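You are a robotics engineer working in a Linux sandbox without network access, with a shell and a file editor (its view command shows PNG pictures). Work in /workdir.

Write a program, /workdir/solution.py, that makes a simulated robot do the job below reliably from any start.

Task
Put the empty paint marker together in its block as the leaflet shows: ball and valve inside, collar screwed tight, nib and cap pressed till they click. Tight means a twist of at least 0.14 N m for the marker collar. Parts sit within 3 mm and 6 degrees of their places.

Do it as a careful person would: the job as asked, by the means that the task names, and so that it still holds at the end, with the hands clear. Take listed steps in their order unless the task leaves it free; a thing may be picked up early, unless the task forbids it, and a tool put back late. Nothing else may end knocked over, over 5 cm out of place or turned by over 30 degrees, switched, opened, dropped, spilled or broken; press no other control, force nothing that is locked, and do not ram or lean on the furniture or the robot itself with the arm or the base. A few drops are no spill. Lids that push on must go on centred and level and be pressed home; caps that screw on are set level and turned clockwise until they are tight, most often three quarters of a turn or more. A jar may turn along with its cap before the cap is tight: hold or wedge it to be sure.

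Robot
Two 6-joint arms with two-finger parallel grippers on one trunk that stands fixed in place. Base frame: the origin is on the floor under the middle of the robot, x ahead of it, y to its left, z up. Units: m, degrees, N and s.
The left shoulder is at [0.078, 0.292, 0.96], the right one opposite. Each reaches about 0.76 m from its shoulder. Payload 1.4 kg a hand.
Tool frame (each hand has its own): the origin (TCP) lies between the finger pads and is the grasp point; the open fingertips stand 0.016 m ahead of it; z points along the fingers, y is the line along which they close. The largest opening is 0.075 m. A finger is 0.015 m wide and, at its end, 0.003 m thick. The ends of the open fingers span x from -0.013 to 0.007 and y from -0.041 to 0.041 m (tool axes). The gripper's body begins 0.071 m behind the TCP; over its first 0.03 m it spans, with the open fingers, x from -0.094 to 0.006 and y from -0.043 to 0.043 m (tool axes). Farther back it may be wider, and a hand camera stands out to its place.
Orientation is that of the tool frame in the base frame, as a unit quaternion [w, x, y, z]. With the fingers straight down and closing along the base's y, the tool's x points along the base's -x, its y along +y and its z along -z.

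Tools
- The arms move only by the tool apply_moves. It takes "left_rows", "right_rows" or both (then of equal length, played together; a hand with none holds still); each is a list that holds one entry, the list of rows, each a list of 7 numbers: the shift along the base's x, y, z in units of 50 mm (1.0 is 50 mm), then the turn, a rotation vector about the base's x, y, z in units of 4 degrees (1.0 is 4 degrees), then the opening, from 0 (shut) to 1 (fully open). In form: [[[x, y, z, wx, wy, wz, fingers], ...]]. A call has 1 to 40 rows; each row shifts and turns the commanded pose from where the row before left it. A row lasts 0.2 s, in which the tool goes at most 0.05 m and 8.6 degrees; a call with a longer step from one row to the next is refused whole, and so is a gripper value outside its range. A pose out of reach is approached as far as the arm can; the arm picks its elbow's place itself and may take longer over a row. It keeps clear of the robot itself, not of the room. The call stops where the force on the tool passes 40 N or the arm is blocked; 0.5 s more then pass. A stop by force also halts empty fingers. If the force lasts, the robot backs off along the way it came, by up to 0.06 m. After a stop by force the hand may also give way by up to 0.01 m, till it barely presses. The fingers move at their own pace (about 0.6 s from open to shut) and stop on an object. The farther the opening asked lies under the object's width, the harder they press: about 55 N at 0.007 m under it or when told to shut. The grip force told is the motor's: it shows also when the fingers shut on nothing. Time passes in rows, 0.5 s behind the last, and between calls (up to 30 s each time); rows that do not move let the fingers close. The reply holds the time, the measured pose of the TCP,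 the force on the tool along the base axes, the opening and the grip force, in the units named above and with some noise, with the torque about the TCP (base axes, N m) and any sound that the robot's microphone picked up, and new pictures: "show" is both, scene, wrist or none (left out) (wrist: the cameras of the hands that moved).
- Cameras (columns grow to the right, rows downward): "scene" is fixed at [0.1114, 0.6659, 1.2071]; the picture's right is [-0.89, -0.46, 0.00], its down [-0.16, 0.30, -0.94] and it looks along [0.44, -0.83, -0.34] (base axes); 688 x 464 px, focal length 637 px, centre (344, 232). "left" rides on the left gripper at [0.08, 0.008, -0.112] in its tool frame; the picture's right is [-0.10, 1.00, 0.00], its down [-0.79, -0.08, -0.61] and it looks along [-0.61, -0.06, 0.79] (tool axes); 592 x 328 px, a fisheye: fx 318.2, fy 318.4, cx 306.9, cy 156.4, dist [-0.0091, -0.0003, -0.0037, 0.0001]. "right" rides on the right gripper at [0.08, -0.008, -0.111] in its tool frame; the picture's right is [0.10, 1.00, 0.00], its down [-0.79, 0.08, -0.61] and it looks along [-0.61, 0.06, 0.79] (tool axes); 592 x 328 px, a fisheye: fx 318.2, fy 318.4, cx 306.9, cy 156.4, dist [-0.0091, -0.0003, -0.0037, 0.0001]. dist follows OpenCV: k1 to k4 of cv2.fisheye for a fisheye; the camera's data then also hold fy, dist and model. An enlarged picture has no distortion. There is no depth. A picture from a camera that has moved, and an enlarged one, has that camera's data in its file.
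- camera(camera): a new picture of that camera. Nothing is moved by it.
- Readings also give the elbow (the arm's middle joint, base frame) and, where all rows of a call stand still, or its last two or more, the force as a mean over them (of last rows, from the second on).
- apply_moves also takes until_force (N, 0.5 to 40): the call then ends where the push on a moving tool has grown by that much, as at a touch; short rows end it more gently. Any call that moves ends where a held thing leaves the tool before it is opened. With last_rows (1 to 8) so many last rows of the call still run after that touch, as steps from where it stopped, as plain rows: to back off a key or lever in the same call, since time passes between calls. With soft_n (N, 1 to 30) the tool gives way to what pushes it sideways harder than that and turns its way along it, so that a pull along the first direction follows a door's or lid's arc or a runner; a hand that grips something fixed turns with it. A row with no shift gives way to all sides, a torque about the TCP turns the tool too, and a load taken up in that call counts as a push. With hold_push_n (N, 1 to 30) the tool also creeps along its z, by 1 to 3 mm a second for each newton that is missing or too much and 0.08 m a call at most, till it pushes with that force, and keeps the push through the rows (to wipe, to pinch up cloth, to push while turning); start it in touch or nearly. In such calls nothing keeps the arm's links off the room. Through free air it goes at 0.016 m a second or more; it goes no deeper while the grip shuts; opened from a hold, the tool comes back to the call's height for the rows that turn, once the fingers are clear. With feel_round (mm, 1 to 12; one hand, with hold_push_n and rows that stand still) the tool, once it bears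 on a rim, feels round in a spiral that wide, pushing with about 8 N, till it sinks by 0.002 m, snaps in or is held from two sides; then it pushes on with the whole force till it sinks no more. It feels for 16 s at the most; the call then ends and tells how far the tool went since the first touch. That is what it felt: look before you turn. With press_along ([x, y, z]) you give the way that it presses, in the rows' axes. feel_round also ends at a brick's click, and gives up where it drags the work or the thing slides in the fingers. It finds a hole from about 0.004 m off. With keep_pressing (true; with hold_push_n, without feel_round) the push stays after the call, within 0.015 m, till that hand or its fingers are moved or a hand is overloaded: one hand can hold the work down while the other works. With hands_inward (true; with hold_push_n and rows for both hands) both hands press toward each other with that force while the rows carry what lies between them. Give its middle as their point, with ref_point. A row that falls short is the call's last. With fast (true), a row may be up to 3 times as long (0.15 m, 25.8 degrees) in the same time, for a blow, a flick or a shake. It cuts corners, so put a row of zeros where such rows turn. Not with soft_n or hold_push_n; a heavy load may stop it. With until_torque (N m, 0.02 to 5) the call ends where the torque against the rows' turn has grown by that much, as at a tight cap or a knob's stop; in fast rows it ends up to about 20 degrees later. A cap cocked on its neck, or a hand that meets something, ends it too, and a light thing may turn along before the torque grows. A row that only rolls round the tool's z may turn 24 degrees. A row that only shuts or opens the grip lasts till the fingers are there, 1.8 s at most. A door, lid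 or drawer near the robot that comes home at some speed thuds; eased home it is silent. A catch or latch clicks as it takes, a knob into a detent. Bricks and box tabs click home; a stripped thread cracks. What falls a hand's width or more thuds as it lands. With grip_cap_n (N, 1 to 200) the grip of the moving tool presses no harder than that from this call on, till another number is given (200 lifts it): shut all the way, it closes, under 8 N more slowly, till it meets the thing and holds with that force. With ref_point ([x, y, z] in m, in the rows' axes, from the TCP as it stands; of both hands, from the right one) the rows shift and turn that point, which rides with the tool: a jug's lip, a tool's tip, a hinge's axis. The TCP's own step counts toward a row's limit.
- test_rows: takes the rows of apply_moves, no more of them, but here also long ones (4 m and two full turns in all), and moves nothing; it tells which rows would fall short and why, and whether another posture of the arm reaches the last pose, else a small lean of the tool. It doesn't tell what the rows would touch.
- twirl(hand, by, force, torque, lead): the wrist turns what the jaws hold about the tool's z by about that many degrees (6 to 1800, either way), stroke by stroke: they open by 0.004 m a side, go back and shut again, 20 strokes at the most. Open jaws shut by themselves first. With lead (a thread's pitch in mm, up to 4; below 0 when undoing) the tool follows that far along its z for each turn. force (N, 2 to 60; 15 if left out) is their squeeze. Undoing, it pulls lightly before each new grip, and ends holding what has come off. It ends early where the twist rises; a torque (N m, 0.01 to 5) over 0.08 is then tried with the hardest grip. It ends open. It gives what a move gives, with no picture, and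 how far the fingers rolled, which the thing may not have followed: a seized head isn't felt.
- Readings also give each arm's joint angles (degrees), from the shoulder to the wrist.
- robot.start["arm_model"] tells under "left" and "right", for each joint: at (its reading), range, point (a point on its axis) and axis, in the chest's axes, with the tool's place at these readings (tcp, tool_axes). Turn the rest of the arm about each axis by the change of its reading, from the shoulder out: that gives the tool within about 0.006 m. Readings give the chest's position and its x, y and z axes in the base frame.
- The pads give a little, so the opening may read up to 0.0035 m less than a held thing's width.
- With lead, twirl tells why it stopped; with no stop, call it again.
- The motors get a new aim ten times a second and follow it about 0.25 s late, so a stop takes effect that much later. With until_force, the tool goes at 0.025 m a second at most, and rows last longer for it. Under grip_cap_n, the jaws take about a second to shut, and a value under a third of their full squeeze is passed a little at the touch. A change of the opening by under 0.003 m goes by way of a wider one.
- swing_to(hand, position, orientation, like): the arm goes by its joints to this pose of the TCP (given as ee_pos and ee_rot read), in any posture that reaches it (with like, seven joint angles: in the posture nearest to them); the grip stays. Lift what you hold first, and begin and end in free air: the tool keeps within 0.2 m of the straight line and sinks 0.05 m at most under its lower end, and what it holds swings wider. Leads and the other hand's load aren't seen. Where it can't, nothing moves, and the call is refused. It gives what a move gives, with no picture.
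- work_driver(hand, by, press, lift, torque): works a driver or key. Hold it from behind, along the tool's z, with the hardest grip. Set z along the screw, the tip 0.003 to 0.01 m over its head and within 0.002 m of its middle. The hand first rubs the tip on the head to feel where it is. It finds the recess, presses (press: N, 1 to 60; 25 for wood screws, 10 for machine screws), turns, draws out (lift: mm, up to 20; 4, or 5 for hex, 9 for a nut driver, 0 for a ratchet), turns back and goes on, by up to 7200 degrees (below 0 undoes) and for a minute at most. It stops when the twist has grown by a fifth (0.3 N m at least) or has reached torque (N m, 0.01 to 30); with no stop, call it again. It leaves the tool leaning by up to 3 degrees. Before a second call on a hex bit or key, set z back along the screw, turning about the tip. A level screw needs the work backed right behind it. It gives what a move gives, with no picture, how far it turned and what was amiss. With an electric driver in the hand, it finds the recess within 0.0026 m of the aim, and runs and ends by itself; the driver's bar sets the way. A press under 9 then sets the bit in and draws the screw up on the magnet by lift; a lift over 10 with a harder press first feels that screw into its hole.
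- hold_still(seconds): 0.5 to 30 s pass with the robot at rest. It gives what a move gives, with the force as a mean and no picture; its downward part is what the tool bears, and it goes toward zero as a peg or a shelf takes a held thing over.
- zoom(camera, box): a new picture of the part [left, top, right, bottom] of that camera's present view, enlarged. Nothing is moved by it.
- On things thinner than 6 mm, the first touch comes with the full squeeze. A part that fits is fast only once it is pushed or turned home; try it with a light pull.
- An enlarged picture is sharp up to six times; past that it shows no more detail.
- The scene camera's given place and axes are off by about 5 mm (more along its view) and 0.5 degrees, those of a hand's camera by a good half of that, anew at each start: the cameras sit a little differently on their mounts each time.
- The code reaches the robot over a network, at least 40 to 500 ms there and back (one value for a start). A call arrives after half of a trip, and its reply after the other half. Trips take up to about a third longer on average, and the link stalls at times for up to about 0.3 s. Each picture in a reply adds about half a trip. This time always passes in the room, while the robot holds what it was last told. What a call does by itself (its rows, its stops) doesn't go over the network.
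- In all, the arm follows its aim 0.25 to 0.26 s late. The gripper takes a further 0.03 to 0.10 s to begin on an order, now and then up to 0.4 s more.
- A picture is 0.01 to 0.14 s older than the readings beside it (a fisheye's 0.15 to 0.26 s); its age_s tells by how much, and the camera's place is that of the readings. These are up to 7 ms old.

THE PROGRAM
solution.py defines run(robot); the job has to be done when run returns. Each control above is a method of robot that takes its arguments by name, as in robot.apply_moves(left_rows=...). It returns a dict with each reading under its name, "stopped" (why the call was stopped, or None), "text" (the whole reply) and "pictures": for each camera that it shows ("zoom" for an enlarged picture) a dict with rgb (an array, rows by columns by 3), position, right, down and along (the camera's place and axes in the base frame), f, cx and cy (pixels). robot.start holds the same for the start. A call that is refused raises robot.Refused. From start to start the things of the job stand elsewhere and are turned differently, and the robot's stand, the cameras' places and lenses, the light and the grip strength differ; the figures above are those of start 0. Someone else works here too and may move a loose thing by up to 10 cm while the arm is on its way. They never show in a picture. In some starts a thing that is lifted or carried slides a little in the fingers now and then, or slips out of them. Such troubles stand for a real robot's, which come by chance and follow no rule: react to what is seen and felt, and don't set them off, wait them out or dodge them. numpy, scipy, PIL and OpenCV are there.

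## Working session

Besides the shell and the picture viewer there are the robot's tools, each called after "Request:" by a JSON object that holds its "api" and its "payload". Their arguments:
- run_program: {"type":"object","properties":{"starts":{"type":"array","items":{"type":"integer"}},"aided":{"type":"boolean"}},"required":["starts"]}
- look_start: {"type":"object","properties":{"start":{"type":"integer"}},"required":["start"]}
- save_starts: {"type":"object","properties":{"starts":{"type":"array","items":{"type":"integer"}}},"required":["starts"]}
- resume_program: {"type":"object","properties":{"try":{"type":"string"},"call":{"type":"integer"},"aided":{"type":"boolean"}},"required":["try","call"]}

Start 0 reads:
clock: 0.0
left_ee_pos: [0.2752, 0.1918, 1.0153]
left_ee_rot: [0.004, 0.003, 1.0, 0.002]
left_force: [0.1, -0.1, 0.0]
left_torque: [0.0, 0.05, 0.0]
left_opening: 0.075
left_finger_force: 0.1
left_joint angles: [22.9, 2.0, 0.0, 94.4, 83.2, 90.4, 22.6]
left_elbow: [0.087, 0.2892, 1.2239]
right_ee_pos: [0.2621, -0.0759, 1.0162]
right_ee_rot: [0.004, -0.006, 1.0, 0.002]
right_force: [0.5, 0.2, -0.5]
right_torque: [-0.02, 0.0, -0.03]
right_opening: 0.075
right_finger_force: 0.1
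right_joint angles: [42.5, 13.7, 0.0, 80.9, 85.0, 90.1, 41.8]
right_elbow: [0.1211, -0.2441, 1.2162]
chest position: [-0.0, -0.0001, 0.96]
chest axes: [[1.0, -0.0004, 0.0], [0.0004, 1.0, 0.0], [0.0, 0.0, 1.0]]
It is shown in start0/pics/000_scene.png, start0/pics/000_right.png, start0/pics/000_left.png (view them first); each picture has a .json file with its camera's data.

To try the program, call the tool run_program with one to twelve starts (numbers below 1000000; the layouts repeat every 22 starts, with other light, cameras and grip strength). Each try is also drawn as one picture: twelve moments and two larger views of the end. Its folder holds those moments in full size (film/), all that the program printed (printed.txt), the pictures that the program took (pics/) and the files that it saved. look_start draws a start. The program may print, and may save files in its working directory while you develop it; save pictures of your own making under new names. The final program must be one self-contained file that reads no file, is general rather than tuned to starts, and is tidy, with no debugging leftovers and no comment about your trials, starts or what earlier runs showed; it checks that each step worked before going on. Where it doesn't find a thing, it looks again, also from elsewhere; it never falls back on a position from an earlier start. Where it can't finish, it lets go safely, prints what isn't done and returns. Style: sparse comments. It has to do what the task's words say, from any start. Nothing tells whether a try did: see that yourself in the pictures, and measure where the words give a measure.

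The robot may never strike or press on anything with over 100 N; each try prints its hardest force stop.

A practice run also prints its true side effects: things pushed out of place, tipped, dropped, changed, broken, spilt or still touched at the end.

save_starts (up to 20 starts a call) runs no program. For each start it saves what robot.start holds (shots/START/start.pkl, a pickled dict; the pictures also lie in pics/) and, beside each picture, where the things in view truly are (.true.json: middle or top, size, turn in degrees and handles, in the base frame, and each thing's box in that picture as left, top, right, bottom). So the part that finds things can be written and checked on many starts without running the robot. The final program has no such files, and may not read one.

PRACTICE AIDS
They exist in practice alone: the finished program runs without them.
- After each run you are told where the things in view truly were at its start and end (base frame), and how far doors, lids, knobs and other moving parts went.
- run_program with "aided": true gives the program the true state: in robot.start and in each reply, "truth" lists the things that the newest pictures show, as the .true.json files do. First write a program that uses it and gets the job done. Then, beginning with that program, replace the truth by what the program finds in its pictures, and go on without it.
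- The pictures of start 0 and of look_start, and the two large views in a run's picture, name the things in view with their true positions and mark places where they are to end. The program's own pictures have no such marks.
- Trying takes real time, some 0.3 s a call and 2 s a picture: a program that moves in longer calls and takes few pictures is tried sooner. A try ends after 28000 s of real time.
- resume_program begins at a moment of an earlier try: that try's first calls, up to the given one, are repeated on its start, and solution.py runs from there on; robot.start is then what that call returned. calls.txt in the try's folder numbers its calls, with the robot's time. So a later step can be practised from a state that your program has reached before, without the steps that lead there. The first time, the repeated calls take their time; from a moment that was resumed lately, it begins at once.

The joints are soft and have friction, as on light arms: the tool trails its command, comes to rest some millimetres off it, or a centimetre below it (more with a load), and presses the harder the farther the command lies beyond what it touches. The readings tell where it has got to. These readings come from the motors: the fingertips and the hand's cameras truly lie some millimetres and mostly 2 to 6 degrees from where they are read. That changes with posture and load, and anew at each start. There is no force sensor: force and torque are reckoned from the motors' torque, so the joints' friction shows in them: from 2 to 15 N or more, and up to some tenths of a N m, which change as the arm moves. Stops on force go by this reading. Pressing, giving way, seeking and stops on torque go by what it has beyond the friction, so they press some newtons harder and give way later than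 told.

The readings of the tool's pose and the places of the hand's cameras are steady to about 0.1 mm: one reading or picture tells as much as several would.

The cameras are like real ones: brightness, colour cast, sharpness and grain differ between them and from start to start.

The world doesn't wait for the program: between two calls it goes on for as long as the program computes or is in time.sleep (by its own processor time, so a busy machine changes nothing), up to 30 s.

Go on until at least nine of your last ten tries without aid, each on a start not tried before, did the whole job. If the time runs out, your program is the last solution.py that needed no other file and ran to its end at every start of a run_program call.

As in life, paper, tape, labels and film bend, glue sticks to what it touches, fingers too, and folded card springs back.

```bash
cd /workdir; ls -laR . | head -50; cat start0/pics/*.json; nproc; free -g; python3 -V; pip list 2>/dev/null
```

```text
.:
total 16
drwxr-xr-x  4 agent agent 4096 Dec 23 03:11 .
drwxr-xr-x 22 root  root  4096 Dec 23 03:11 ..
drwxr-xr-x  2 agent agent 4096 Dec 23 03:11 pics
drwxr-xr-x  3 agent agent 4096 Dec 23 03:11 start0

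./pics:
total 8
drwxr-xr-x 2 agent agent 4096 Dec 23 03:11 .
drwxr-xr-x 4 agent agent 4096 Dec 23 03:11 ..

./start0:
total 12
drwxr-xr-x 3 agent agent 4096 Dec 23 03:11 .
drwxr-xr-x 4 agent agent 4096 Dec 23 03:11 ..
drwxr-xr-x 2 agent agent 4096 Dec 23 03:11 pics

./start0/pics:
total 1028
drwxr-xr-x 2 agent agent   4096 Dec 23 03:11 .
drwxr-xr-x 3 agent agent   4096 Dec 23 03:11 ..
-rw-r--r-- 1 agent agent    277 Jan  1  1970 000_left.json
-rw-r--r-- 1 agent agent 299725 Jan  1  1970 000_left.png
-rw-r--r-- 1 agent agent    276 Jan  1  1970 000_right.json
-rw-r--r-- 1 agent agent 268544 Jan  1  1970 000_right.png
-rw-r--r-- 1 agent agent    195 Jan  1  1970 000_scene.json
-rw-r--r-- 1 agent agent 455288 Jan  1  1970 000_scene.png
{"position": [0.1933, 0.1997, 1.1263], "right": [0.1033, 0.9947, 0.0052], "down": [0.7819, -0.0845, 0.6177], "along": [0.6148, -0.0598, -0.7864], "f": 318.2, "cx": 306.9, "cy": 156.4, "fy": 318.4, "dist": [-0.0091, -0.0003, -0.0037, 0.0001], "model": "fisheye", "age_s": 0.188}{"position": [0.1803, -0.0847, 1.1269], "right": [-0.1093, 0.9941, 0.0029], "down": [0.782, 0.0841, 0.6176], "along": [0.6137, 0.0698, -0.7865], "f": 318.2, "cx": 306.9, "cy": 156.4, "fy": 318.4, "dist": [-0.0091, -0.0003, -0.0037, 0.0001], "model": "fisheye", "age_s": 0.169}{"position": [0.1114, 0.6659, 1.2071], "right": [-0.8859, -0.4639, 0.0], "down": [-0.1582, 0.3021, -0.94], "along": [0.4361, -0.8328, -0.341], "f": 637.4, "cx": 344.0, "cy": 232.0, "age_s": 0.04}2
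               total        used        free      shared  buff/cache   available
Mem:               3           0           3           0           0           3
Swap:              0           0           0
Python 3.13.15
```

View /workdir/start0/pics/000_scene.png

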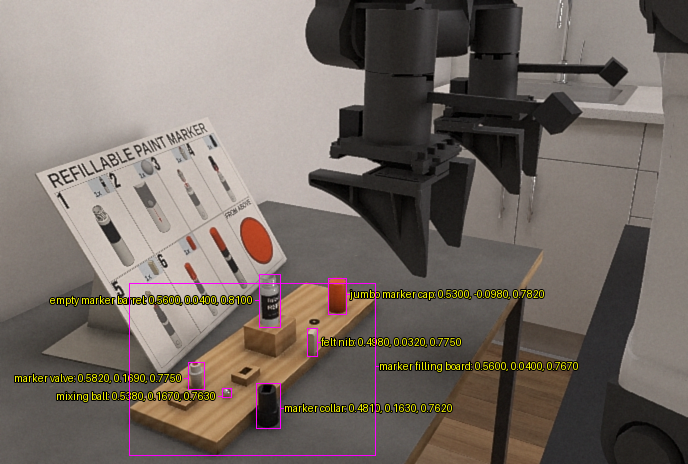

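View /workdir/start0/pics/000_right.png

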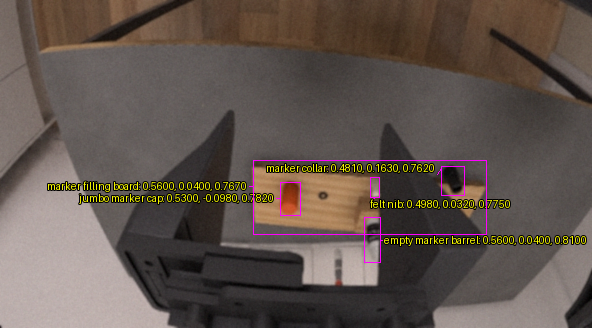

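View /workdir/start0/pics/000_left.png

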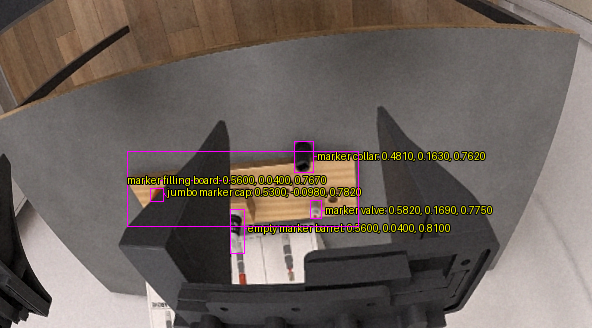

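Request:
{"api": "save_starts", "payload": {"starts": [0,1,2,3,4,5,6,7,8,9,10,11,12,13,14,15,16,17,18,19]}}

```text
shots/0: start.pkl, pics/000_scene.true.json, pics/000_right.true.json, pics/000_left.true.json
shots/1: start.pkl, pics/000_scene.true.json, pics/000_right.true.json, pics/000_left.true.json
shots/2: start.pkl, pics/000_scene.true.json, pics/000_right.true.json, pics/000_left.true.json
shots/3: start.pkl, pics/000_scene.true.json, pics/000_right.true.json, pics/000_left.true.json
shots/4: start.pkl, pics/000_scene.true.json, pics/000_right.true.json, pics/000_left.true.json
shots/5: start.pkl, pics/000_scene.true.json, pics/000_right.true.json, pics/000_left.true.json
shots/6: start.pkl, pics/000_scene.true.json, pics/000_right.true.json, pics/000_left.true.json
shots/7: start.pkl, pics/000_scene.true.json, pics/000_right.true.json, pics/000_left.true.json
shots/8: start.pkl, pics/000_scene.true.json, pics/000_right.true.json, pics/000_left.true.json
shots/9: start.pkl, pics/000_scene.true.json, pics/000_right.true.json, pics/000_left.true.json
shots/10: start.pkl, pics/000_scene.true.json, pics/000_right.true.json, pics/000_left.true.json
shots/11: start.pkl, pics/000_scene.true.json, pics/000_right.true.json, pics/000_left.true.json
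shots/12: start.pkl, pics/000_scene.true.json, pics/000_right.true.json, pics/000_left.true.json
shots/13: start.pkl, pics/000_scene.true.json, pics/000_right.true.json, pics/000_left.true.json
shots/14: start.pkl, pics/000_scene.true.json, pics/000_right.true.json, pics/000_left.true.json
shots/15: start.pkl, pics/000_scene.true.json, pics/000_right.true.json, pics/000_left.true.json
shots/16: start.pkl, pics/000_scene.true.json, pics/000_right.true.json, pics/000_left.true.json
shots/17: start.pkl, pics/000_scene.true.json, pics/000_right.true.json, pics/000_left.true.json
shots/18: start.pkl, pics/000_scene.true.json, pics/000_right.true.json, pics/000_left.true.json
shots/19: start.pkl, pics/000_scene.true.json, pics/000_right.true.json, pics/000_left.true.json
```

```bash
cd /workdir; ls -R shots/0; cat shots/0/pics/*scene.true.json; python3 -c "
import pickle
d=pickle.load(open('shots/0/start.pkl','rb'))
for k,v in d.items():
    if k!='pictures': print(k,v)
print({k:list(v) for k,v in d['pictures'].items()})
"; python3 -c "import cv2,scipy,numpy;print(cv2.__version__,scipy.__version__,numpy.__version__)"; python3 -c "import torch"; python3 -c "import sklearn"; python3 -c "import matplotlib"; which gcc g++
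```

```text
shots/0:
pics
start.pkl

shots/0/pics:
000_left.json
000_left.png
000_left.true.json
000_right.json
000_right.png
000_right.true.json
000_scene.json
000_scene.png
000_scene.true.json
{"time_s": 0.0, "things": [{"name": "mixing ball", "centre": [0.538, 0.167, 0.763], "size": [0.011, 0.011, 0.011], "yaw": -108.0, "tilt": 0, "foot_top_z": [0.758, 0.769], "box": [222, 388, 231, 397]}, {"name": "marker valve", "centre": [0.582, 0.169, 0.775], "size": [0.019, 0.019, 0.034], "yaw": 52.0, "tilt": 0, "foot_top_z": [0.758, 0.792], "box": [188, 362, 204, 389]}, {"name": "marker collar", "centre": [0.481, 0.163, 0.762], "size": [0.027, 0.027, 0.045], "yaw": 114.0, "tilt": 0, "foot_top_z": [0.74, 0.785], "box": [256, 383, 280, 428]}, {"name": "felt nib", "centre": [0.498, 0.032, 0.775], "size": [0.015, 0.01, 0.034], "yaw": -74.0, "tilt": 0, "foot_top_z": [0.758, 0.792], "box": [307, 328, 317, 356]}, {"name": "jumbo marker cap", "centre": [0.53, -0.098, 0.782], "size": [0.028, 0.028, 0.048], "yaw": -72.0, "tilt": 0, "foot_top_z": [0.758, 0.806], "box": [328, 278, 346, 314]}, {"name": "empty marker barrel", "centre": [0.56, 0.04, 0.81], "size": [0.026, 0.026, 0.104], "yaw": -90.0, "tilt": 0, "foot_top_z": [0.758, 0.862], "box": [259, 274, 280, 327]}, {"name": "marker filling board", "centre": [0.56, 0.04, 0.767], "size": [0.4, 0.13, 0.054], "yaw": -90.0, "tilt": 0, "foot_top_z": [0.74, 0.794], "box": [129, 283, 375, 455]}]}stopped None
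text clock: 0.0
left_ee_pos: [0.2752, 0.1918, 1.0153]
left_ee_rot: [0.004, 0.003, 1.0, 0.002]
left_force: [0.1, -0.1, 0.0]
left_torque: [0.0, 0.05, 0.0]
left_opening: 0.075
left_finger_force: 0.1
left_joint angles: [22.9, 2.0, 0.0, 94.4, 83.2, 90.4, 22.6]
left_elbow: [0.087, 0.2892, 1.2239]
right_ee_pos: [0.2621, -0.0759, 1.0162]
right_ee_rot: [0.004, -0.006, 1.0, 0.002]
right_force: [0.5, 0.2, -0.5]
right_torque: [-0.02, 0.0, -0.03]
right_opening: 0.075
right_finger_force: 0.1
right_joint angles: [42.5, 13.7, 0.0, 80.9, 85.0, 90.1, 41.8]
right_elbow: [0.1211, -0.2441, 1.2162]
chest position: [-0.0, -0.0001, 0.96]
chest axes: [[1.0, -0.0004, 0.0], [0.0004, 1.0, 0.0], [0.0, 0.0, 1.0]]
clock 0.0
left_ee_pos [0.2752, 0.1918, 1.0153]
left_ee_rot [0.004, 0.003, 1.0, 0.002]
left_force [0.1, -0.1, 0.0]
left_torque [0.0, 0.05, 0.0]
left_opening 0.075
left_finger_force 0.1
left_joint angles [22.9, 2.0, 0.0, 94.4, 83.2, 90.4, 22.6]
left_elbow [0.087, 0.2892, 1.2239]
right_ee_pos [0.2621, -0.0759, 1.0162]
right_ee_rot [0.004, -0.006, 1.0, 0.002]
right_force [0.5, 0.2, -0.5]
right_torque [-0.02, 0.0, -0.03]
right_opening 0.075
right_finger_force 0.1
right_joint angles [42.5, 13.7, 0.0, 80.9, 85.0, 90.1, 41.8]
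right_elbow [0.1211, -0.2441, 1.2162]
chest position [-0.0, -0.0001, 0.96]
chest axes [[1.0, -0.0004, 0.0], [0.0004, 1.0, 0.0], [0.0, 0.0, 1.0]]
arm_model {'left': {'at': [22.94, 2.02, 0.0, 94.43, 83.21, 90.37, 22.6], 'range': [[-148.0, 173.0], [-88.0, 118.0], [0.0, 0.0], [2.0, 175.0], [-88.0, 88.0], [2.0, 178.0], [-118.0, 118.0]], 'point': [[0.06, 0.3, -0.0409], [0.0784, 0.2922, 0.0], [0.0784, 0.2922, 0.0], [0.087, 0.2885, 0.2638], [0.3174, 0.191, 0.2959], [0.3542, 0.1755, 0.2222], [0.3181, 0.191, 0.1866]], 'axis': [[0.0, 0.0, -1.0], [0.3898, 0.9209, 0.0], [0.0, 0.0, 0.0], [0.3898, 0.9209, 0.0], [0.3898, 0.9209, 0.0], [0.9209, -0.3898, 0.0059], [-0.008, -0.0037, 1.0]], 'slides': [False, False, False, False, False, False, False], 'tcp': [0.2751, 0.1917, 0.0553], 'tool_axes': [[-1.0, 0.006, -0.0079], [0.006, 1.0, 0.0037], [0.008, 0.0037, -1.0]]}, 'right': {'at': [42.45, 13.74, 0.0, 80.85, 85.01, 90.14, 41.77], 'range': [[-148.0, 173.0], [-88.0, 118.0], [0.0, 0.0], [2.0, 175.0], [-88.0, 88.0], [2.0, 178.0], [-118.0, 118.0]], 'point': [[0.06, -0.3, -0.0409], [0.0747, -0.2865, 0.0], [0.0747, -0.2865, 0.0], [0.121, -0.2442, 0.2564], [0.3047, -0.0761, 0.2966], [0.3343, -0.0491, 0.2229], [0.3054, -0.0756, 0.1874]], 'axis': [[0.0, 0.0, 1.0], [-0.675, 0.7378, 0.0], [0.0, 0.0, 0.0], [-0.675, 0.7378, 0.0], [-0.675, 0.7378, 0.0], [-0.7378, -0.675, -0.0069], [0.0067, 0.0029, -1.0]], 'slides': [False, False, False, False, False, False, False], 'tcp': [0.2623, -0.0758, 0.0561], 'tool_axes': [[-0.9999, -0.0118, -0.0068], [-0.0118, 0.9999, 0.0028], [0.0067, 0.0029, -1.0]]}}
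{'scene': ['position', 'right', 'down', 'along', 'f', 'cx', 'cy', 'age_s', 'rgb'], 'right': ['position', 'right', 'down', 'along', 'f', 'cx', 'cy', 'fy', 'dist', 'model', 'age_s', 'rgb'], 'left': ['position', 'right', 'down', 'along', 'f', 'cx', 'cy', 'fy', 'dist', 'model', 'age_s', 'rgb']}
4.12.0 1.16.1 2.3.5Traceback (most recent call last):
  File "<string>", line 1, in <module>
    import torch
ModuleNotFoundError: No module named 'torch'
Traceback (most recent call last):
  File "<string>", line 1, in <module>
    import sklearn
ModuleNotFoundError: No module named 'sklearn'
Traceback (most recent call last):
  File "<string>", line 1, in <module>
    import matplotlib
ModuleNotFoundError: No module named 'matplotlib'
which: no gcc in (/usr/local/sbin:/usr/local/bin:/usr/sbin:/usr/bin:/sbin:/bin)
which: no g++ in (/usr/local/sbin:/usr/local/bin:/usr/sbin:/usr/bin:/sbin:/bin)
```

Request:
{"api": "save_starts", "payload": {"starts": [20,21,22,23,24,25,26,27,28,29,30,31,32,33,34,35,36,37,38,39]}}

```text
shots/20: start.pkl, pics/000_scene.true.json, pics/000_right.true.json, pics/000_left.true.json
shots/21: start.pkl, pics/000_scene.true.json, pics/000_right.true.json, pics/000_left.true.json
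shots/22: start.pkl, pics/000_scene.true.json, pics/000_right.true.json, pics/000_left.true.json
shots/23: start.pkl, pics/000_scene.true.json, pics/000_right.true.json, pics/000_left.true.json
shots/24: start.pkl, pics/000_scene.true.json, pics/000_right.true.json, pics/000_left.true.json
shots/25: start.pkl, pics/000_scene.true.json, pics/000_right.true.json, pics/000_left.true.json
shots/26: start.pkl, pics/000_scene.true.json, pics/000_right.true.json, pics/000_left.true.json
shots/27: start.pkl, pics/000_scene.true.json, pics/000_right.true.json, pics/000_left.true.json
shots/28: start.pkl, pics/000_scene.true.json, pics/000_right.true.json, pics/000_left.true.json
shots/29: start.pkl, pics/000_scene.true.json, pics/000_right.true.json, pics/000_left.true.json
shots/30: start.pkl, pics/000_scene.true.json, pics/000_right.true.json, pics/000_left.true.json
shots/31: start.pkl, pics/000_scene.true.json, pics/000_right.true.json, pics/000_left.true.json
shots/32: start.pkl, pics/000_scene.true.json, pics/000_right.true.json, pics/000_left.true.json
shots/33: start.pkl, pics/000_scene.true.json, pics/000_right.true.json, pics/000_left.true.json
shots/34: start.pkl, pics/000_scene.true.json, pics/000_right.true.json, pics/000_left.true.json
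shots/35: start.pkl, pics/000_scene.true.json, pics/000_right.true.json, pics/000_left.true.json
shots/36: start.pkl, pics/000_scene.true.json, pics/000_right.true.json, pics/000_left.true.json
shots/37: start.pkl, pics/000_scene.true.json, pics/000_right.true.json, pics/000_left.true.json
shots/38: start.pkl, pics/000_scene.true.json, pics/000_right.true.json, pics/000_left.true.json
shots/39: start.pkl, pics/000_scene.true.json, pics/000_right.true.json, pics/000_left.true.json
```

```bash
cd /workdir; mkdir -p dev; cat > dev/mont.py <<'E'
import pickle,json,numpy as np,cv2,sys
def montage(ims,cols,path,scale=1.0,labels=None):
    ims=[cv2.resize(i,None,fx=scale,fy=scale,interpolation=cv2.INTER_AREA if scale<1 else cv2.INTER_CUBIC) if scale!=1 else i.copy() for i in ims]
    h=max(i.shape[0] for i in ims);w=max(i.shape[1] for i in ims)
    rows=(len(ims)+cols-1)//cols
    M=np.zeros((rows*h,cols*w,3),np.uint8)
    for k,i in enumerate(ims):
        i=np.ascontiguousarray(i)
        if labels: cv2.putText(i,str(labels[k]),(3,14),0,0.5,(255,255,0),1)
        M[k//cols*h:k//cols*h+i.shape[0],k%cols*w:k%cols*w+i.shape[1]]=i
    cv2.imwrite(path,M[...,::-1])
E
python3 - <<'E'
import sys;sys.path.insert(0,'dev')
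from mont import *
ims=[]
for s in range(24):
    d=pickle.load(open(f'shots/{s}/start.pkl','rb'))
    ims.append(d['pictures']['scene']['rgb'])
    T={}
    for c in ['scene','left','right']:
        for t in json.load(open(f'shots/{s}/pics/000_{c}.true.json'))['things']: T[t['name']]=t
    print(s,d['left_ee_pos'],d['right_ee_pos'],d['pictures']['scene']['position'],d['pictures']['scene']['along'],d['pictures']['scene']['f'],d['chest position'])
    for n,t in T.items(): print('    ',n,t['centre'],t['size'],t['yaw'],t['tilt'],t['foot_top_z'])
montage(ims[:12],3,'dev/m1.png',0.8,list(range(12)))
montage(ims[12:],3,'dev/m2.png',0.8,list(range(12,24)))
E
```

```text
0 [0.2752, 0.1918, 1.0153] [0.2621, -0.0759, 1.0162] [0.1114 0.6659 1.2071] [ 0.4361 -0.8328 -0.341 ] 637.4 [-0.0, -0.0001, 0.96]
     mixing ball [0.538, 0.167, 0.763] [0.011, 0.011, 0.011] -108.0 0 [0.758, 0.769]
     marker valve [0.582, 0.169, 0.775] [0.019, 0.019, 0.034] 52.0 0 [0.758, 0.792]
     marker collar [0.481, 0.163, 0.762] [0.027, 0.027, 0.045] 114.0 0 [0.74, 0.785]
     felt nib [0.498, 0.032, 0.775] [0.015, 0.01, 0.034] -74.0 0 [0.758, 0.792]
     jumbo marker cap [0.53, -0.098, 0.782] [0.028, 0.028, 0.048] -72.0 0 [0.758, 0.806]
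     empty marker barrel [0.56, 0.04, 0.81] [0.026, 0.026, 0.104] -90.0 0 [0.758, 0.862]
     marker filling board [0.56, 0.04, 0.767] [0.4, 0.13, 0.054] -90.0 0 [0.74, 0.794]
1 [0.2943, 0.16, 1.0154] [0.304, -0.1355, 1.0161] [0.0757 0.7608 1.2131] [ 0.5197 -0.7966 -0.3088] 637.4 [-0.0002, 0.0001, 0.96]
     mixing ball [0.541, -0.152, 0.763] [0.011, 0.011, 0.011] -167.0 0 [0.758, 0.769]
     marker valve [0.554, -0.002, 0.775] [0.019, 0.019, 0.034] -96.0 0 [0.758, 0.792]
     marker collar [0.489, -0.114, 0.78] [0.027, 0.027, 0.045] 100.0 0 [0.758, 0.803]
     felt nib [0.529, 0.082, 0.775] [0.015, 0.01, 0.034] -86.0 0 [0.758, 0.792]
     jumbo marker cap [0.453, 0.168, 0.782] [0.028, 0.028, 0.048] 101.0 0 [0.758, 0.806]
     empty marker barrel [0.51, 0.04, 0.81] [0.026, 0.026, 0.104] -90.0 0 [0.758, 0.862]
     marker filling board [0.51, 0.04, 0.767] [0.4, 0.13, 0.054] -90.0 0 [0.74, 0.794]
2 [0.2594, 0.4652, 1.012] [0.2946, -0.1561, 1.0158] [ 0.1899 -0.6215  1.2511] [ 0.3796  0.8192 -0.4299] 577.7 [0.0001, 0.0, 0.96]
     mixing ball [0.52, -0.199, 0.763] [0.011, 0.011, 0.011] -63.0 0 [0.758, 0.769]
     marker valve [0.546, 0.131, 0.775] [0.019, 0.019, 0.034] -43.0 0 [0.758, 0.792]
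     marker collar [0.674, -0.161, 0.753] [0.027, 0.027, 0.045] -87.0 95 [0.734, 0.772]
     felt nib [0.475, 0.096, 0.757] [0.015, 0.01, 0.034] -178.0 0 [0.74, 0.774]
     jumbo marker cap [0.503, 0.179, 0.782] [0.028, 0.028, 0.048] -72.0 0 [0.758, 0.806]
     empty marker barrel [0.56, -0.01, 0.81] [0.026, 0.026, 0.104] -90.0 0 [0.758, 0.862]
     marker filling board [0.56, -0.01, 0.767] [0.4, 0.13, 0.054] -90.0 0 [0.74, 0.794]
3 [0.2933, 0.1623, 1.0153] [0.2724, -0.4429, 1.013] [-0.3321  0.2497  1.2773] [ 0.8326 -0.4047 -0.378 ] 637.4 [-0.0002, 0.0001, 0.9599]
     mixing ball [0.547, 0.012, 0.763] [0.011, 0.011, 0.011] 156.0 0 [0.758, 0.769]
     marker valve [0.413, 0.103, 0.775] [0.019, 0.019, 0.034] -155.0 0 [0.758, 0.792]
     marker collar [0.52, -0.049, 0.78] [0.027, 0.027, 0.045] -79.0 0 [0.758, 0.803]
     felt nib [0.427, -0.023, 0.747] [0.015, 0.01, 0.034] -179.0 90 [0.74, 0.755]
     jumbo marker cap [0.472, 0.115, 0.782] [0.028, 0.028, 0.048] -59.0 0 [0.758, 0.806]
     empty marker barrel [0.438, 0.071, 0.81] [0.026, 0.026, 0.104] -45.0 0 [0.758, 0.862]
     marker filling board [0.438, 0.071, 0.767] [0.4, 0.13, 0.054] -45.0 0 [0.74, 0.794]
     paint marker leaflet [0.605, 0.197, 0.873] [0.42, 0.193, 0.265] -42.0 0 [0.74, 1.005]
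4 [0.3204, 0.2325, 1.0159] [0.2678, -0.0478, 1.0165] [ 0.091  -0.8981  1.2205] [ 0.3122  0.916  -0.252 ] 637.4 [0.0001, 0.0, 0.9598]
     marker valve [0.503, 0.086, 0.775] [0.019, 0.019, 0.034] -130.0 0 [0.758, 0.792]
     marker collar [0.454, 0.163, 0.753] [0.027, 0.027, 0.045] 98.0 95 [0.734, 0.771]
     felt nib [0.456, -0.006, 0.757] [0.015, 0.01, 0.034] 130.0 0 [0.74, 0.774]
     jumbo marker cap [0.528, 0.223, 0.782] [0.028, 0.028, 0.048] 150.0 0 [0.758, 0.806]
     empty marker barrel [0.56, 0.09, 0.81] [0.026, 0.026, 0.104] -90.0 0 [0.758, 0.862]
     marker filling board [0.56, 0.09, 0.767] [0.4, 0.13, 0.054] -90.0 0 [0.74, 0.794]
5 [0.267, 0.0631, 1.0167] [0.3042, -0.2519, 1.0153] [0.4318 0.7592 1.0986] [-0.0416 -0.9805 -0.1922] 637.4 [0.0001, 0.0, 0.9601]
     mixing ball [0.366, -0.187, 0.763] [0.011, 0.011, 0.011] -40.0 0 [0.758, 0.769]
     marker valve [0.34, -0.057, 0.757] [0.019, 0.019, 0.034] -34.0 0 [0.74, 0.775]
     marker collar [0.496, -0.177, 0.753] [0.027, 0.027, 0.045] 29.0 96 [0.732, 0.773]
     felt nib [0.407, 0.024, 0.745] [0.015, 0.01, 0.034] -135.0 90 [0.74, 0.75]
     jumbo marker cap [0.623, -0.032, 0.753] [0.028, 0.028, 0.048] -138.0 90 [0.736, 0.771]
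     empty marker barrel [0.424, -0.085, 0.81] [0.026, 0.026, 0.104] -135.0 0 [0.758, 0.862]
     marker filling board [0.424, -0.085, 0.767] [0.4, 0.13, 0.054] -135.0 0 [0.74, 0.794]
     paint marker leaflet [0.664, -0.201, 0.873] [0.42, 0.193, 0.265] -130.0 0 [0.74, 1.005]
6 [0.253, 0.1074, 1.0161] [0.2597, -0.0867, 1.0157] [ 0.8313 -0.6018  1.1496] [-0.5833  0.7655 -0.2715] 637.4 [-0.0001, 0.0001, 0.9601]
     mixing ball [0.445, 0.005, 0.763] [0.011, 0.011, 0.011] 29.0 0 [0.758, 0.769]
     marker valve [0.456, -0.054, 0.757] [0.019, 0.019, 0.034] -157.0 0 [0.74, 0.775]
     marker collar [0.544, -0.069, 0.78] [0.027, 0.027, 0.045] 20.0 0 [0.758, 0.803]
     felt nib [0.37, 0.016, 0.757] [0.015, 0.01, 0.034] -53.0 0 [0.74, 0.774]
     jumbo marker cap [0.363, 0.067, 0.782] [0.028, 0.028, 0.048] 52.0 0 [0.758, 0.806]
     empty marker barrel [0.438, 0.071, 0.81] [0.026, 0.026, 0.104] -45.0 0 [0.758, 0.862]
     marker filling board [0.438, 0.071, 0.767] [0.4, 0.13, 0.054] -45.0 0 [0.74, 0.794]
     paint marker leaflet [0.523, 0.307, 0.873] [0.42, 0.193, 0.265] -34.0 0 [0.74, 1.005]
7 [0.2824, 0.4356, 1.0124] [0.2426, -0.4876, 1.0167] [ 0.2752 -0.9218  1.2838] [ 0.3616  0.855  -0.3718] 637.4 [-0.0, -0.0001, 0.9599]
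     marker valve [0.53, 0.067, 0.775] [0.019, 0.019, 0.034] 54.0 0 [0.758, 0.792]
     marker collar [0.515, -0.253, 0.78] [0.027, 0.027, 0.045] -168.0 0 [0.758, 0.803]
     felt nib [0.471, -0.091, 0.757] [0.015, 0.01, 0.034] -169.0 0 [0.74, 0.774]
     jumbo marker cap [0.514, -0.189, 0.782] [0.028, 0.028, 0.048] 21.0 0 [0.758, 0.806]
8 [0.2825, 0.1824, 1.0148] [0.2708, -0.4474, 1.013] [ 0.3979 -0.8905  1.2739] [ 0.1419  0.9329 -0.3311] 637.4 [-0.0, 0.0, 0.9602]
     marker valve [0.465, 0.044, 0.775] [0.019, 0.019, 0.034] -134.0 0 [0.758, 0.792]
     marker collar [0.663, -0.057, 0.753] [0.027, 0.027, 0.045] -117.0 95 [0.735, 0.771]
     felt nib [0.392, 0.093, 0.775] [0.015, 0.01, 0.034] -17.0 0 [0.758, 0.792]
     jumbo marker cap [0.511, -0.075, 0.782] [0.028, 0.028, 0.048] 5.0 0 [0.758, 0.806]
     empty marker barrel [0.438, 0.071, 0.81] [0.026, 0.026, 0.104] -45.0 0 [0.758, 0.862]
     marker filling board [0.438, 0.071, 0.767] [0.4, 0.13, 0.054] -45.0 0 [0.74, 0.794]
     paint marker leaflet [0.595, 0.27, 0.873] [0.42, 0.193, 0.265] -56.0 0 [0.74, 1.005]
9 [0.2541, 0.0942, 1.0162] [0.2896, -0.1686, 1.0156] [0.6868 0.6189 1.2834] [-0.4101 -0.8009 -0.4363] 637.4 [-0.0, 0.0, 0.9601]
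     mixing ball [0.575, -0.012, 0.763] [0.011, 0.011, 0.011] -111.0 0 [0.758, 0.769]
     marker valve [0.485, -0.148, 0.748] [0.019, 0.019, 0.034] -161.0 82 [0.735, 0.762]
     marker collar [0.426, 0.084, 0.753] [0.027, 0.027, 0.045] -126.0 96 [0.732, 0.773]
     felt nib [0.355, -0.02, 0.757] [0.015, 0.01, 0.034] 90.0 0 [0.74, 0.774]
     jumbo marker cap [0.231, -0.113, 0.754] [0.028, 0.028, 0.048] 40.0 90 [0.734, 0.773]
     empty marker barrel [0.424, -0.085, 0.81] [0.026, 0.026, 0.104] -135.0 0 [0.758, 0.862]
     marker filling board [0.424, -0.085, 0.767] [0.4, 0.13, 0.054] -135.0 0 [0.74, 0.794]
     paint marker leaflet [0.572, -0.354, 0.873] [0.42, 0.193, 0.265] -132.0 0 [0.74, 1.005]
10 [0.2642, 0.0657, 1.0169] [0.2896, -0.1678, 1.0157] [-0.3815 -0.2371  1.2696] [ 0.9211  0.1284 -0.3676] 637.4 [-0.0, -0.0001, 0.9599]
     mixing ball [0.421, -0.17, 0.763] [0.011, 0.011, 0.011] 100.0 0 [0.758, 0.769]
     marker valve [0.494, 0.076, 0.775] [0.019, 0.019, 0.034] 129.0 0 [0.758, 0.793]
     marker collar [0.534, -0.056, 0.78] [0.027, 0.027, 0.045] 4.0 0 [0.758, 0.803]
     felt nib [0.336, -0.062, 0.757] [0.015, 0.01, 0.034] -104.0 0 [0.74, 0.774]
     jumbo marker cap [0.435, -0.018, 0.782] [0.028, 0.028, 0.048] 160.0 0 [0.758, 0.806]
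     empty marker barrel [0.424, -0.085, 0.81] [0.026, 0.026, 0.104] -135.0 0 [0.758, 0.862]
     marker filling board [0.424, -0.085, 0.767] [0.4, 0.13, 0.054] -135.0 0 [0.74, 0.794]
     paint marker leaflet [0.561, -0.322, 0.873] [0.42, 0.193, 0.265] -124.0 0 [0.74, 1.005]
11 [0.2877, 0.2706, 1.0149] [0.3974, -0.3001, 0.884] [-0.0785  0.6223  1.1343] [ 0.7024 -0.6399 -0.3118] 637.4 [0.0, -0.0001, 0.96]
     mixing ball [0.565, 0.003, 0.763] [0.011, 0.011, 0.011] -163.0 0 [0.758, 0.769]
     marker valve [0.574, 0.288, 0.775] [0.019, 0.019, 0.034] -111.0 0 [0.758, 0.793]
     marker collar [0.497, 0.137, 0.78] [0.027, 0.027, 0.045] -102.0 0 [0.758, 0.803]
     felt nib [0.418, 0.189, 0.757] [0.015, 0.01, 0.034] -74.0 0 [0.74, 0.774]
     jumbo marker cap [0.398, 0.128, 0.753] [0.028, 0.028, 0.048] 91.0 90 [0.733, 0.773]
     empty marker barrel [0.51, 0.09, 0.81] [0.026, 0.026, 0.104] -90.0 0 [0.758, 0.862]
     marker filling board [0.51, 0.09, 0.767] [0.4, 0.13, 0.054] -90.0 0 [0.74, 0.794]
12 [0.2656, 0.0681, 1.0164] [0.2912, -0.1597, 1.0163] [0.3676 0.7741 1.0907] [-0.0036 -0.984  -0.1782] 637.4 [-0.0, -0.0, 0.9599]
     mixing ball [0.503, 0.025, 0.763] [0.011, 0.011, 0.011] -13.0 0 [0.758, 0.769]
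     marker valve [0.443, 0.045, 0.757] [0.019, 0.019, 0.034] 122.0 0 [0.74, 0.775]
     marker collar [0.348, 0.009, 0.753] [0.027, 0.027, 0.045] 58.0 95 [0.734, 0.771]
     felt nib [0.325, -0.01, 0.745] [0.015, 0.01, 0.034] 110.0 90 [0.74, 0.75]
     jumbo marker cap [0.414, -0.142, 0.782] [0.028, 0.028, 0.048] -153.0 0 [0.758, 0.806]
     empty marker barrel [0.424, -0.085, 0.81] [0.026, 0.026, 0.104] -135.0 0 [0.758, 0.862]
     marker filling board [0.424, -0.085, 0.767] [0.4, 0.13, 0.054] -135.0 0 [0.74, 0.794]
     paint marker leaflet [0.628, -0.257, 0.873] [0.42, 0.193, 0.265] -133.0 0 [0.74, 1.005]
13 [0.2944, 0.1598, 1.0154] [0.2669, -0.046, 1.0164] [ 0.4875 -0.7173  1.2589] [-0.2018  0.9068 -0.3701] 637.4 [-0.0, 0.0, 0.9602]
     mixing ball [0.404, 0.17, 0.763] [0.011, 0.011, 0.011] 9.0 0 [0.758, 0.769]
     marker valve [0.511, -0.023, 0.775] [0.019, 0.019, 0.034] -43.0 0 [0.758, 0.792]
     marker collar [0.529, 0.148, 0.753] [0.027, 0.027, 0.045] 140.0 95 [0.734, 0.771]
     felt nib [0.304, 0.037, 0.757] [0.015, 0.01, 0.034] -117.0 0 [0.74, 0.774]
     jumbo marker cap [0.56, 0.011, 0.782] [0.028, 0.028, 0.048] -158.0 0 [0.758, 0.806]
     empty marker barrel [0.438, 0.071, 0.81] [0.026, 0.026, 0.104] -45.0 0 [0.758, 0.862]
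     marker filling board [0.438, 0.071, 0.767] [0.4, 0.13, 0.054] -45.0 0 [0.74, 0.794]
     paint marker leaflet [0.58, 0.296, 0.873] [0.42, 0.193, 0.265] -51.0 0 [0.74, 1.005]
14 [0.2826, 0.1769, 1.0157] [0.2505, -0.109, 1.0154] [ 0.7189 -0.7021  1.2948] [-0.2791  0.8611 -0.4249] 637.4 [-0.0001, -0.0001, 0.96]
     mixing ball [0.48, 0.033, 0.763] [0.011, 0.011, 0.011] 110.0 0 [0.758, 0.769]
     marker valve [0.457, 0.097, 0.775] [0.019, 0.019, 0.034] -41.0 0 [0.758, 0.792]
     marker collar [0.604, -0.093, 0.78] [0.027, 0.027, 0.045] -16.0 0 [0.758, 0.803]
     felt nib [0.461, -0.044, 0.757] [0.015, 0.01, 0.034] -79.0 0 [0.74, 0.774]
     jumbo marker cap [0.494, 0.199, 0.764] [0.028, 0.028, 0.048] -18.0 0 [0.74, 0.788]
     empty marker barrel [0.509, 0.071, 0.81] [0.026, 0.026, 0.104] -45.0 0 [0.758, 0.862]
     marker filling board [0.509, 0.071, 0.767] [0.4, 0.13, 0.054] -45.0 0 [0.74, 0.794]
15 [0.273, 0.4495, 1.0114] [0.2819, -0.1769, 1.016] [ 0.1661 -0.7     1.2898] [ 0.3861  0.7886 -0.4786] 557.2 [-0.0, -0.0, 0.9599]
     marker valve [0.579, 0.135, 0.775] [0.019, 0.019, 0.034] -46.0 0 [0.758, 0.792]
     marker collar [0.459, -0.088, 0.753] [0.027, 0.027, 0.045] 89.0 95 [0.734, 0.771]
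     felt nib [0.465, 0.001, 0.757] [0.015, 0.01, 0.034] -19.0 0 [0.74, 0.774]
     jumbo marker cap [0.524, -0.301, 0.753] [0.028, 0.028, 0.048] -173.0 90 [0.736, 0.771]
     empty marker barrel [0.56, -0.06, 0.81] [0.026, 0.026, 0.104] -90.0 0 [0.758, 0.862]
     marker filling board [0.56, -0.06, 0.767] [0.4, 0.13, 0.054] -90.0 0 [0.74, 0.794]
16 [0.2589, 0.4668, 1.0135] [0.2525, -0.1007, 1.0162] [ 0.2361 -0.6938  1.2324] [ 0.2164  0.8801 -0.4226] 539.3 [0.0001, -0.0001, 0.96]
     mixing ball [0.525, 0.108, 0.763] [0.011, 0.011, 0.011] -113.0 0 [0.758, 0.769]
     marker valve [0.475, 0.222, 0.748] [0.019, 0.019, 0.034] -167.0 82 [0.733, 0.764]
     marker collar [0.456, -0.051, 0.78] [0.027, 0.027, 0.045] -29.0 0 [0.758, 0.803]
     felt nib [0.482, 0.044, 0.775] [0.015, 0.01, 0.034] -90.0 0 [0.758, 0.792]
     jumbo marker cap [0.506, -0.236, 0.754] [0.028, 0.028, 0.048] -11.0 90 [0.737, 0.77]
     empty marker barrel [0.51, -0.01, 0.81] [0.026, 0.026, 0.104] -90.0 0 [0.758, 0.862]
     marker filling board [0.51, -0.01, 0.767] [0.4, 0.13, 0.054] -90.0 0 [0.74, 0.794]
17 [0.2596, 0.0925, 1.0154] [0.2739, -0.1903, 1.0154] [ 0.0836 -0.6874  1.1463] [ 0.4384  0.8504 -0.291 ] 637.4 [0.0, 0.0, 0.9599]
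     mixing ball [0.463, -0.151, 0.763] [0.011, 0.011, 0.011] -123.0 0 [0.758, 0.769]
     marker valve [0.466, 0.036, 0.775] [0.019, 0.019, 0.034] 27.0 0 [0.758, 0.792]
     marker collar [0.458, -0.094, 0.78] [0.027, 0.027, 0.045] -164.0 0 [0.758, 0.803]
     felt nib [0.5, -0.002, 0.775] [0.015, 0.01, 0.034] 168.0 0 [0.758, 0.792]
     jumbo marker cap [0.54, -0.128, 0.782] [0.028, 0.028, 0.048] -92.0 0 [0.758, 0.806]
     empty marker barrel [0.51, 0.04, 0.81] [0.026, 0.026, 0.104] -90.0 0 [0.758, 0.862]
     marker filling board [0.51, 0.04, 0.767] [0.4, 0.13, 0.054] -90.0 0 [0.74, 0.794]
18 [0.3007, 0.1439, 1.0172] [0.2526, -0.1023, 1.0157] [ 0.7683 -0.6299  1.2008] [-0.4855  0.8108 -0.3269] 637.4 [-0.0001, 0.0001, 0.9598]
     mixing ball [0.481, 0.088, 0.763] [0.011, 0.011, 0.011] -103.0 0 [0.758, 0.769]
     marker valve [0.53, -0.023, 0.775] [0.019, 0.019, 0.034] 133.0 0 [0.758, 0.792]
     marker collar [0.458, 0.164, 0.762] [0.027, 0.027, 0.045] -120.0 0 [0.74, 0.785]
     felt nib [0.442, -0.078, 0.757] [0.015, 0.01, 0.034] -100.0 0 [0.74, 0.774]
     jumbo marker cap [0.452, -0.012, 0.782] [0.028, 0.028, 0.048] -15.0 0 [0.758, 0.806]
     empty marker barrel [0.438, 0.071, 0.81] [0.026, 0.026, 0.104] -45.0 0 [0.758, 0.862]
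     marker filling board [0.438, 0.071, 0.767] [0.4, 0.13, 0.054] -45.0 0 [0.74, 0.794]
     paint marker leaflet [0.616, 0.28, 0.873] [0.42, 0.193, 0.265] -41.0 0 [0.74, 1.005]
19 [0.3191, 0.2353, 1.0155] [0.3974, -0.3044, 0.884] [0.2212 0.7007 1.2164] [ 0.2532 -0.8594 -0.4442] 637.4 [0.0001, -0.0, 0.96]
     mixing ball [0.565, 0.225, 0.763] [0.011, 0.011, 0.011] 59.0 0 [0.758, 0.769]
     marker valve [0.434, 0.211, 0.757] [0.019, 0.019, 0.034] 126.0 0 [0.74, 0.775]
     marker collar [0.564, 0.018, 0.78] [0.027, 0.027, 0.045] 152.0 0 [0.758, 0.803]
     felt nib [0.513, 0.096, 0.775] [0.015, 0.01, 0.034] -123.0 0 [0.758, 0.792]
     jumbo marker cap [0.487, 0.211, 0.782] [0.028, 0.028, 0.048] 154.0 0 [0.758, 0.806]
     empty marker barrel [0.51, 0.04, 0.81] [0.026, 0.026, 0.104] -90.0 0 [0.758, 0.862]
     marker filling board [0.51, 0.04, 0.767] [0.4, 0.13, 0.054] -90.0 0 [0.74, 0.794]
20 [0.2904, 0.1676, 1.0164] [0.2758, -0.439, 1.0134] [ 0.7211 -0.8103  1.2201] [-0.4311  0.8448 -0.3169] 637.4 [0.0, 0.0, 0.96]
     mixing ball [0.459, 0.171, 0.763] [0.011, 0.011, 0.011] 44.0 0 [0.758, 0.769]
     marker valve [0.513, -0.043, 0.757] [0.019, 0.019, 0.034] 60.0 0 [0.74, 0.775]
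     marker collar [0.595, -0.105, 0.78] [0.027, 0.027, 0.045] 40.0 0 [0.758, 0.803]
     felt nib [0.363, 0.049, 0.757] [0.015, 0.01, 0.034] -135.0 0 [0.74, 0.774]
     jumbo marker cap [0.526, 0.214, 0.754] [0.028, 0.028, 0.048] -50.0 90 [0.734, 0.774]
     empty marker barrel [0.509, 0.071, 0.81] [0.026, 0.026, 0.104] -45.0 0 [0.758, 0.862]
     marker filling board [0.509, 0.071, 0.767] [0.4, 0.13, 0.054] -45.0 0 [0.74, 0.794]
     paint marker leaflet [0.617, 0.31, 0.873] [0.42, 0.193, 0.265] -49.0 0 [0.74, 1.005]
21 [0.2572, 0.0924, 1.0164] [0.2656, -0.459, 1.0123] [-0.4005  0.2158  1.1755] [ 0.907  -0.311  -0.2839] 637.4 [-0.0001, 0.0001, 0.9601]
     mixing ball [0.419, 0.172, 0.763] [0.011, 0.011, 0.011] 164.0 0 [0.758, 0.769]
     marker valve [0.513, -0.071, 0.775] [0.019, 0.019, 0.034] -15.0 0 [0.758, 0.792]
     marker collar [0.628, 0.017, 0.753] [0.027, 0.027, 0.045] 135.0 95 [0.734, 0.771]
     felt nib [0.436, -0.091, 0.757] [0.015, 0.01, 0.034] 59.0 0 [0.74, 0.774]
     jumbo marker cap [0.422, -0.057, 0.753] [0.028, 0.028, 0.048] 139.0 90 [0.733, 0.773]
     empty marker barrel [0.438, 0.071, 0.81] [0.026, 0.026, 0.104] -45.0 0 [0.758, 0.862]
     marker filling board [0.438, 0.071, 0.767] [0.4, 0.13, 0.054] -45.0 0 [0.74, 0.794]
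     paint marker leaflet [0.634, 0.17, 0.873] [0.42, 0.193, 0.265] -41.0 0 [0.74, 1.005]
22 [0.2823, 0.1804, 1.0156] [0.2648, -0.0578, 1.0166] [-0.0227  0.602   1.1129] [ 0.6483 -0.7294 -0.2184] 637.4 [0.0, 0.0002, 0.9601]
     mixing ball [0.538, 0.167, 0.763] [0.011, 0.011, 0.011] -108.0 0 [0.758, 0.769]
     marker valve [0.582, 0.169, 0.775] [0.019, 0.019, 0.034] 52.0 0 [0.758, 0.792]
     marker collar [0.481, 0.163, 0.762] [0.027, 0.027, 0.045] 114.0 0 [0.74, 0.785]
     felt nib [0.498, 0.032, 0.775] [0.015, 0.01, 0.034] -74.0 0 [0.758, 0.792]
     jumbo marker cap [0.53, -0.098, 0.782] [0.028, 0.028, 0.048] -72.0 0 [0.758, 0.806]
     empty marker barrel [0.56, 0.04, 0.81] [0.026, 0.026, 0.104] -90.0 0 [0.758, 0.862]
     marker filling board [0.56, 0.04, 0.767] [0.4, 0.13, 0.054] -90.0 0 [0.74, 0.794]
23 [0.2993, 0.1495, 1.0159] [0.2626, -0.4598, 1.0117] [0.4919 0.8231 1.2482] [ 0.0245 -0.9072 -0.42  ] 567.7 [-0.0, -0.0, 0.96]
     marker valve [0.554, -0.002, 0.775] [0.019, 0.019, 0.034] -96.0 0 [0.758, 0.792]
     marker collar [0.489, -0.114, 0.78] [0.027, 0.027, 0.045] 100.0 0 [0.758, 0.803]
     felt nib [0.529, 0.082, 0.775] [0.015, 0.01, 0.034] -86.0 0 [0.758, 0.792]
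     jumbo marker cap [0.453, 0.168, 0.782] [0.028, 0.028, 0.048] 101.0 0 [0.758, 0.806]
     empty marker barrel [0.51, 0.04, 0.81] [0.026, 0.026, 0.104] -90.0 0 [0.758, 0.862]
     marker filling board [0.51, 0.04, 0.767] [0.4, 0.13, 0.054] -90.0 0 [0.74, 0.794]
```

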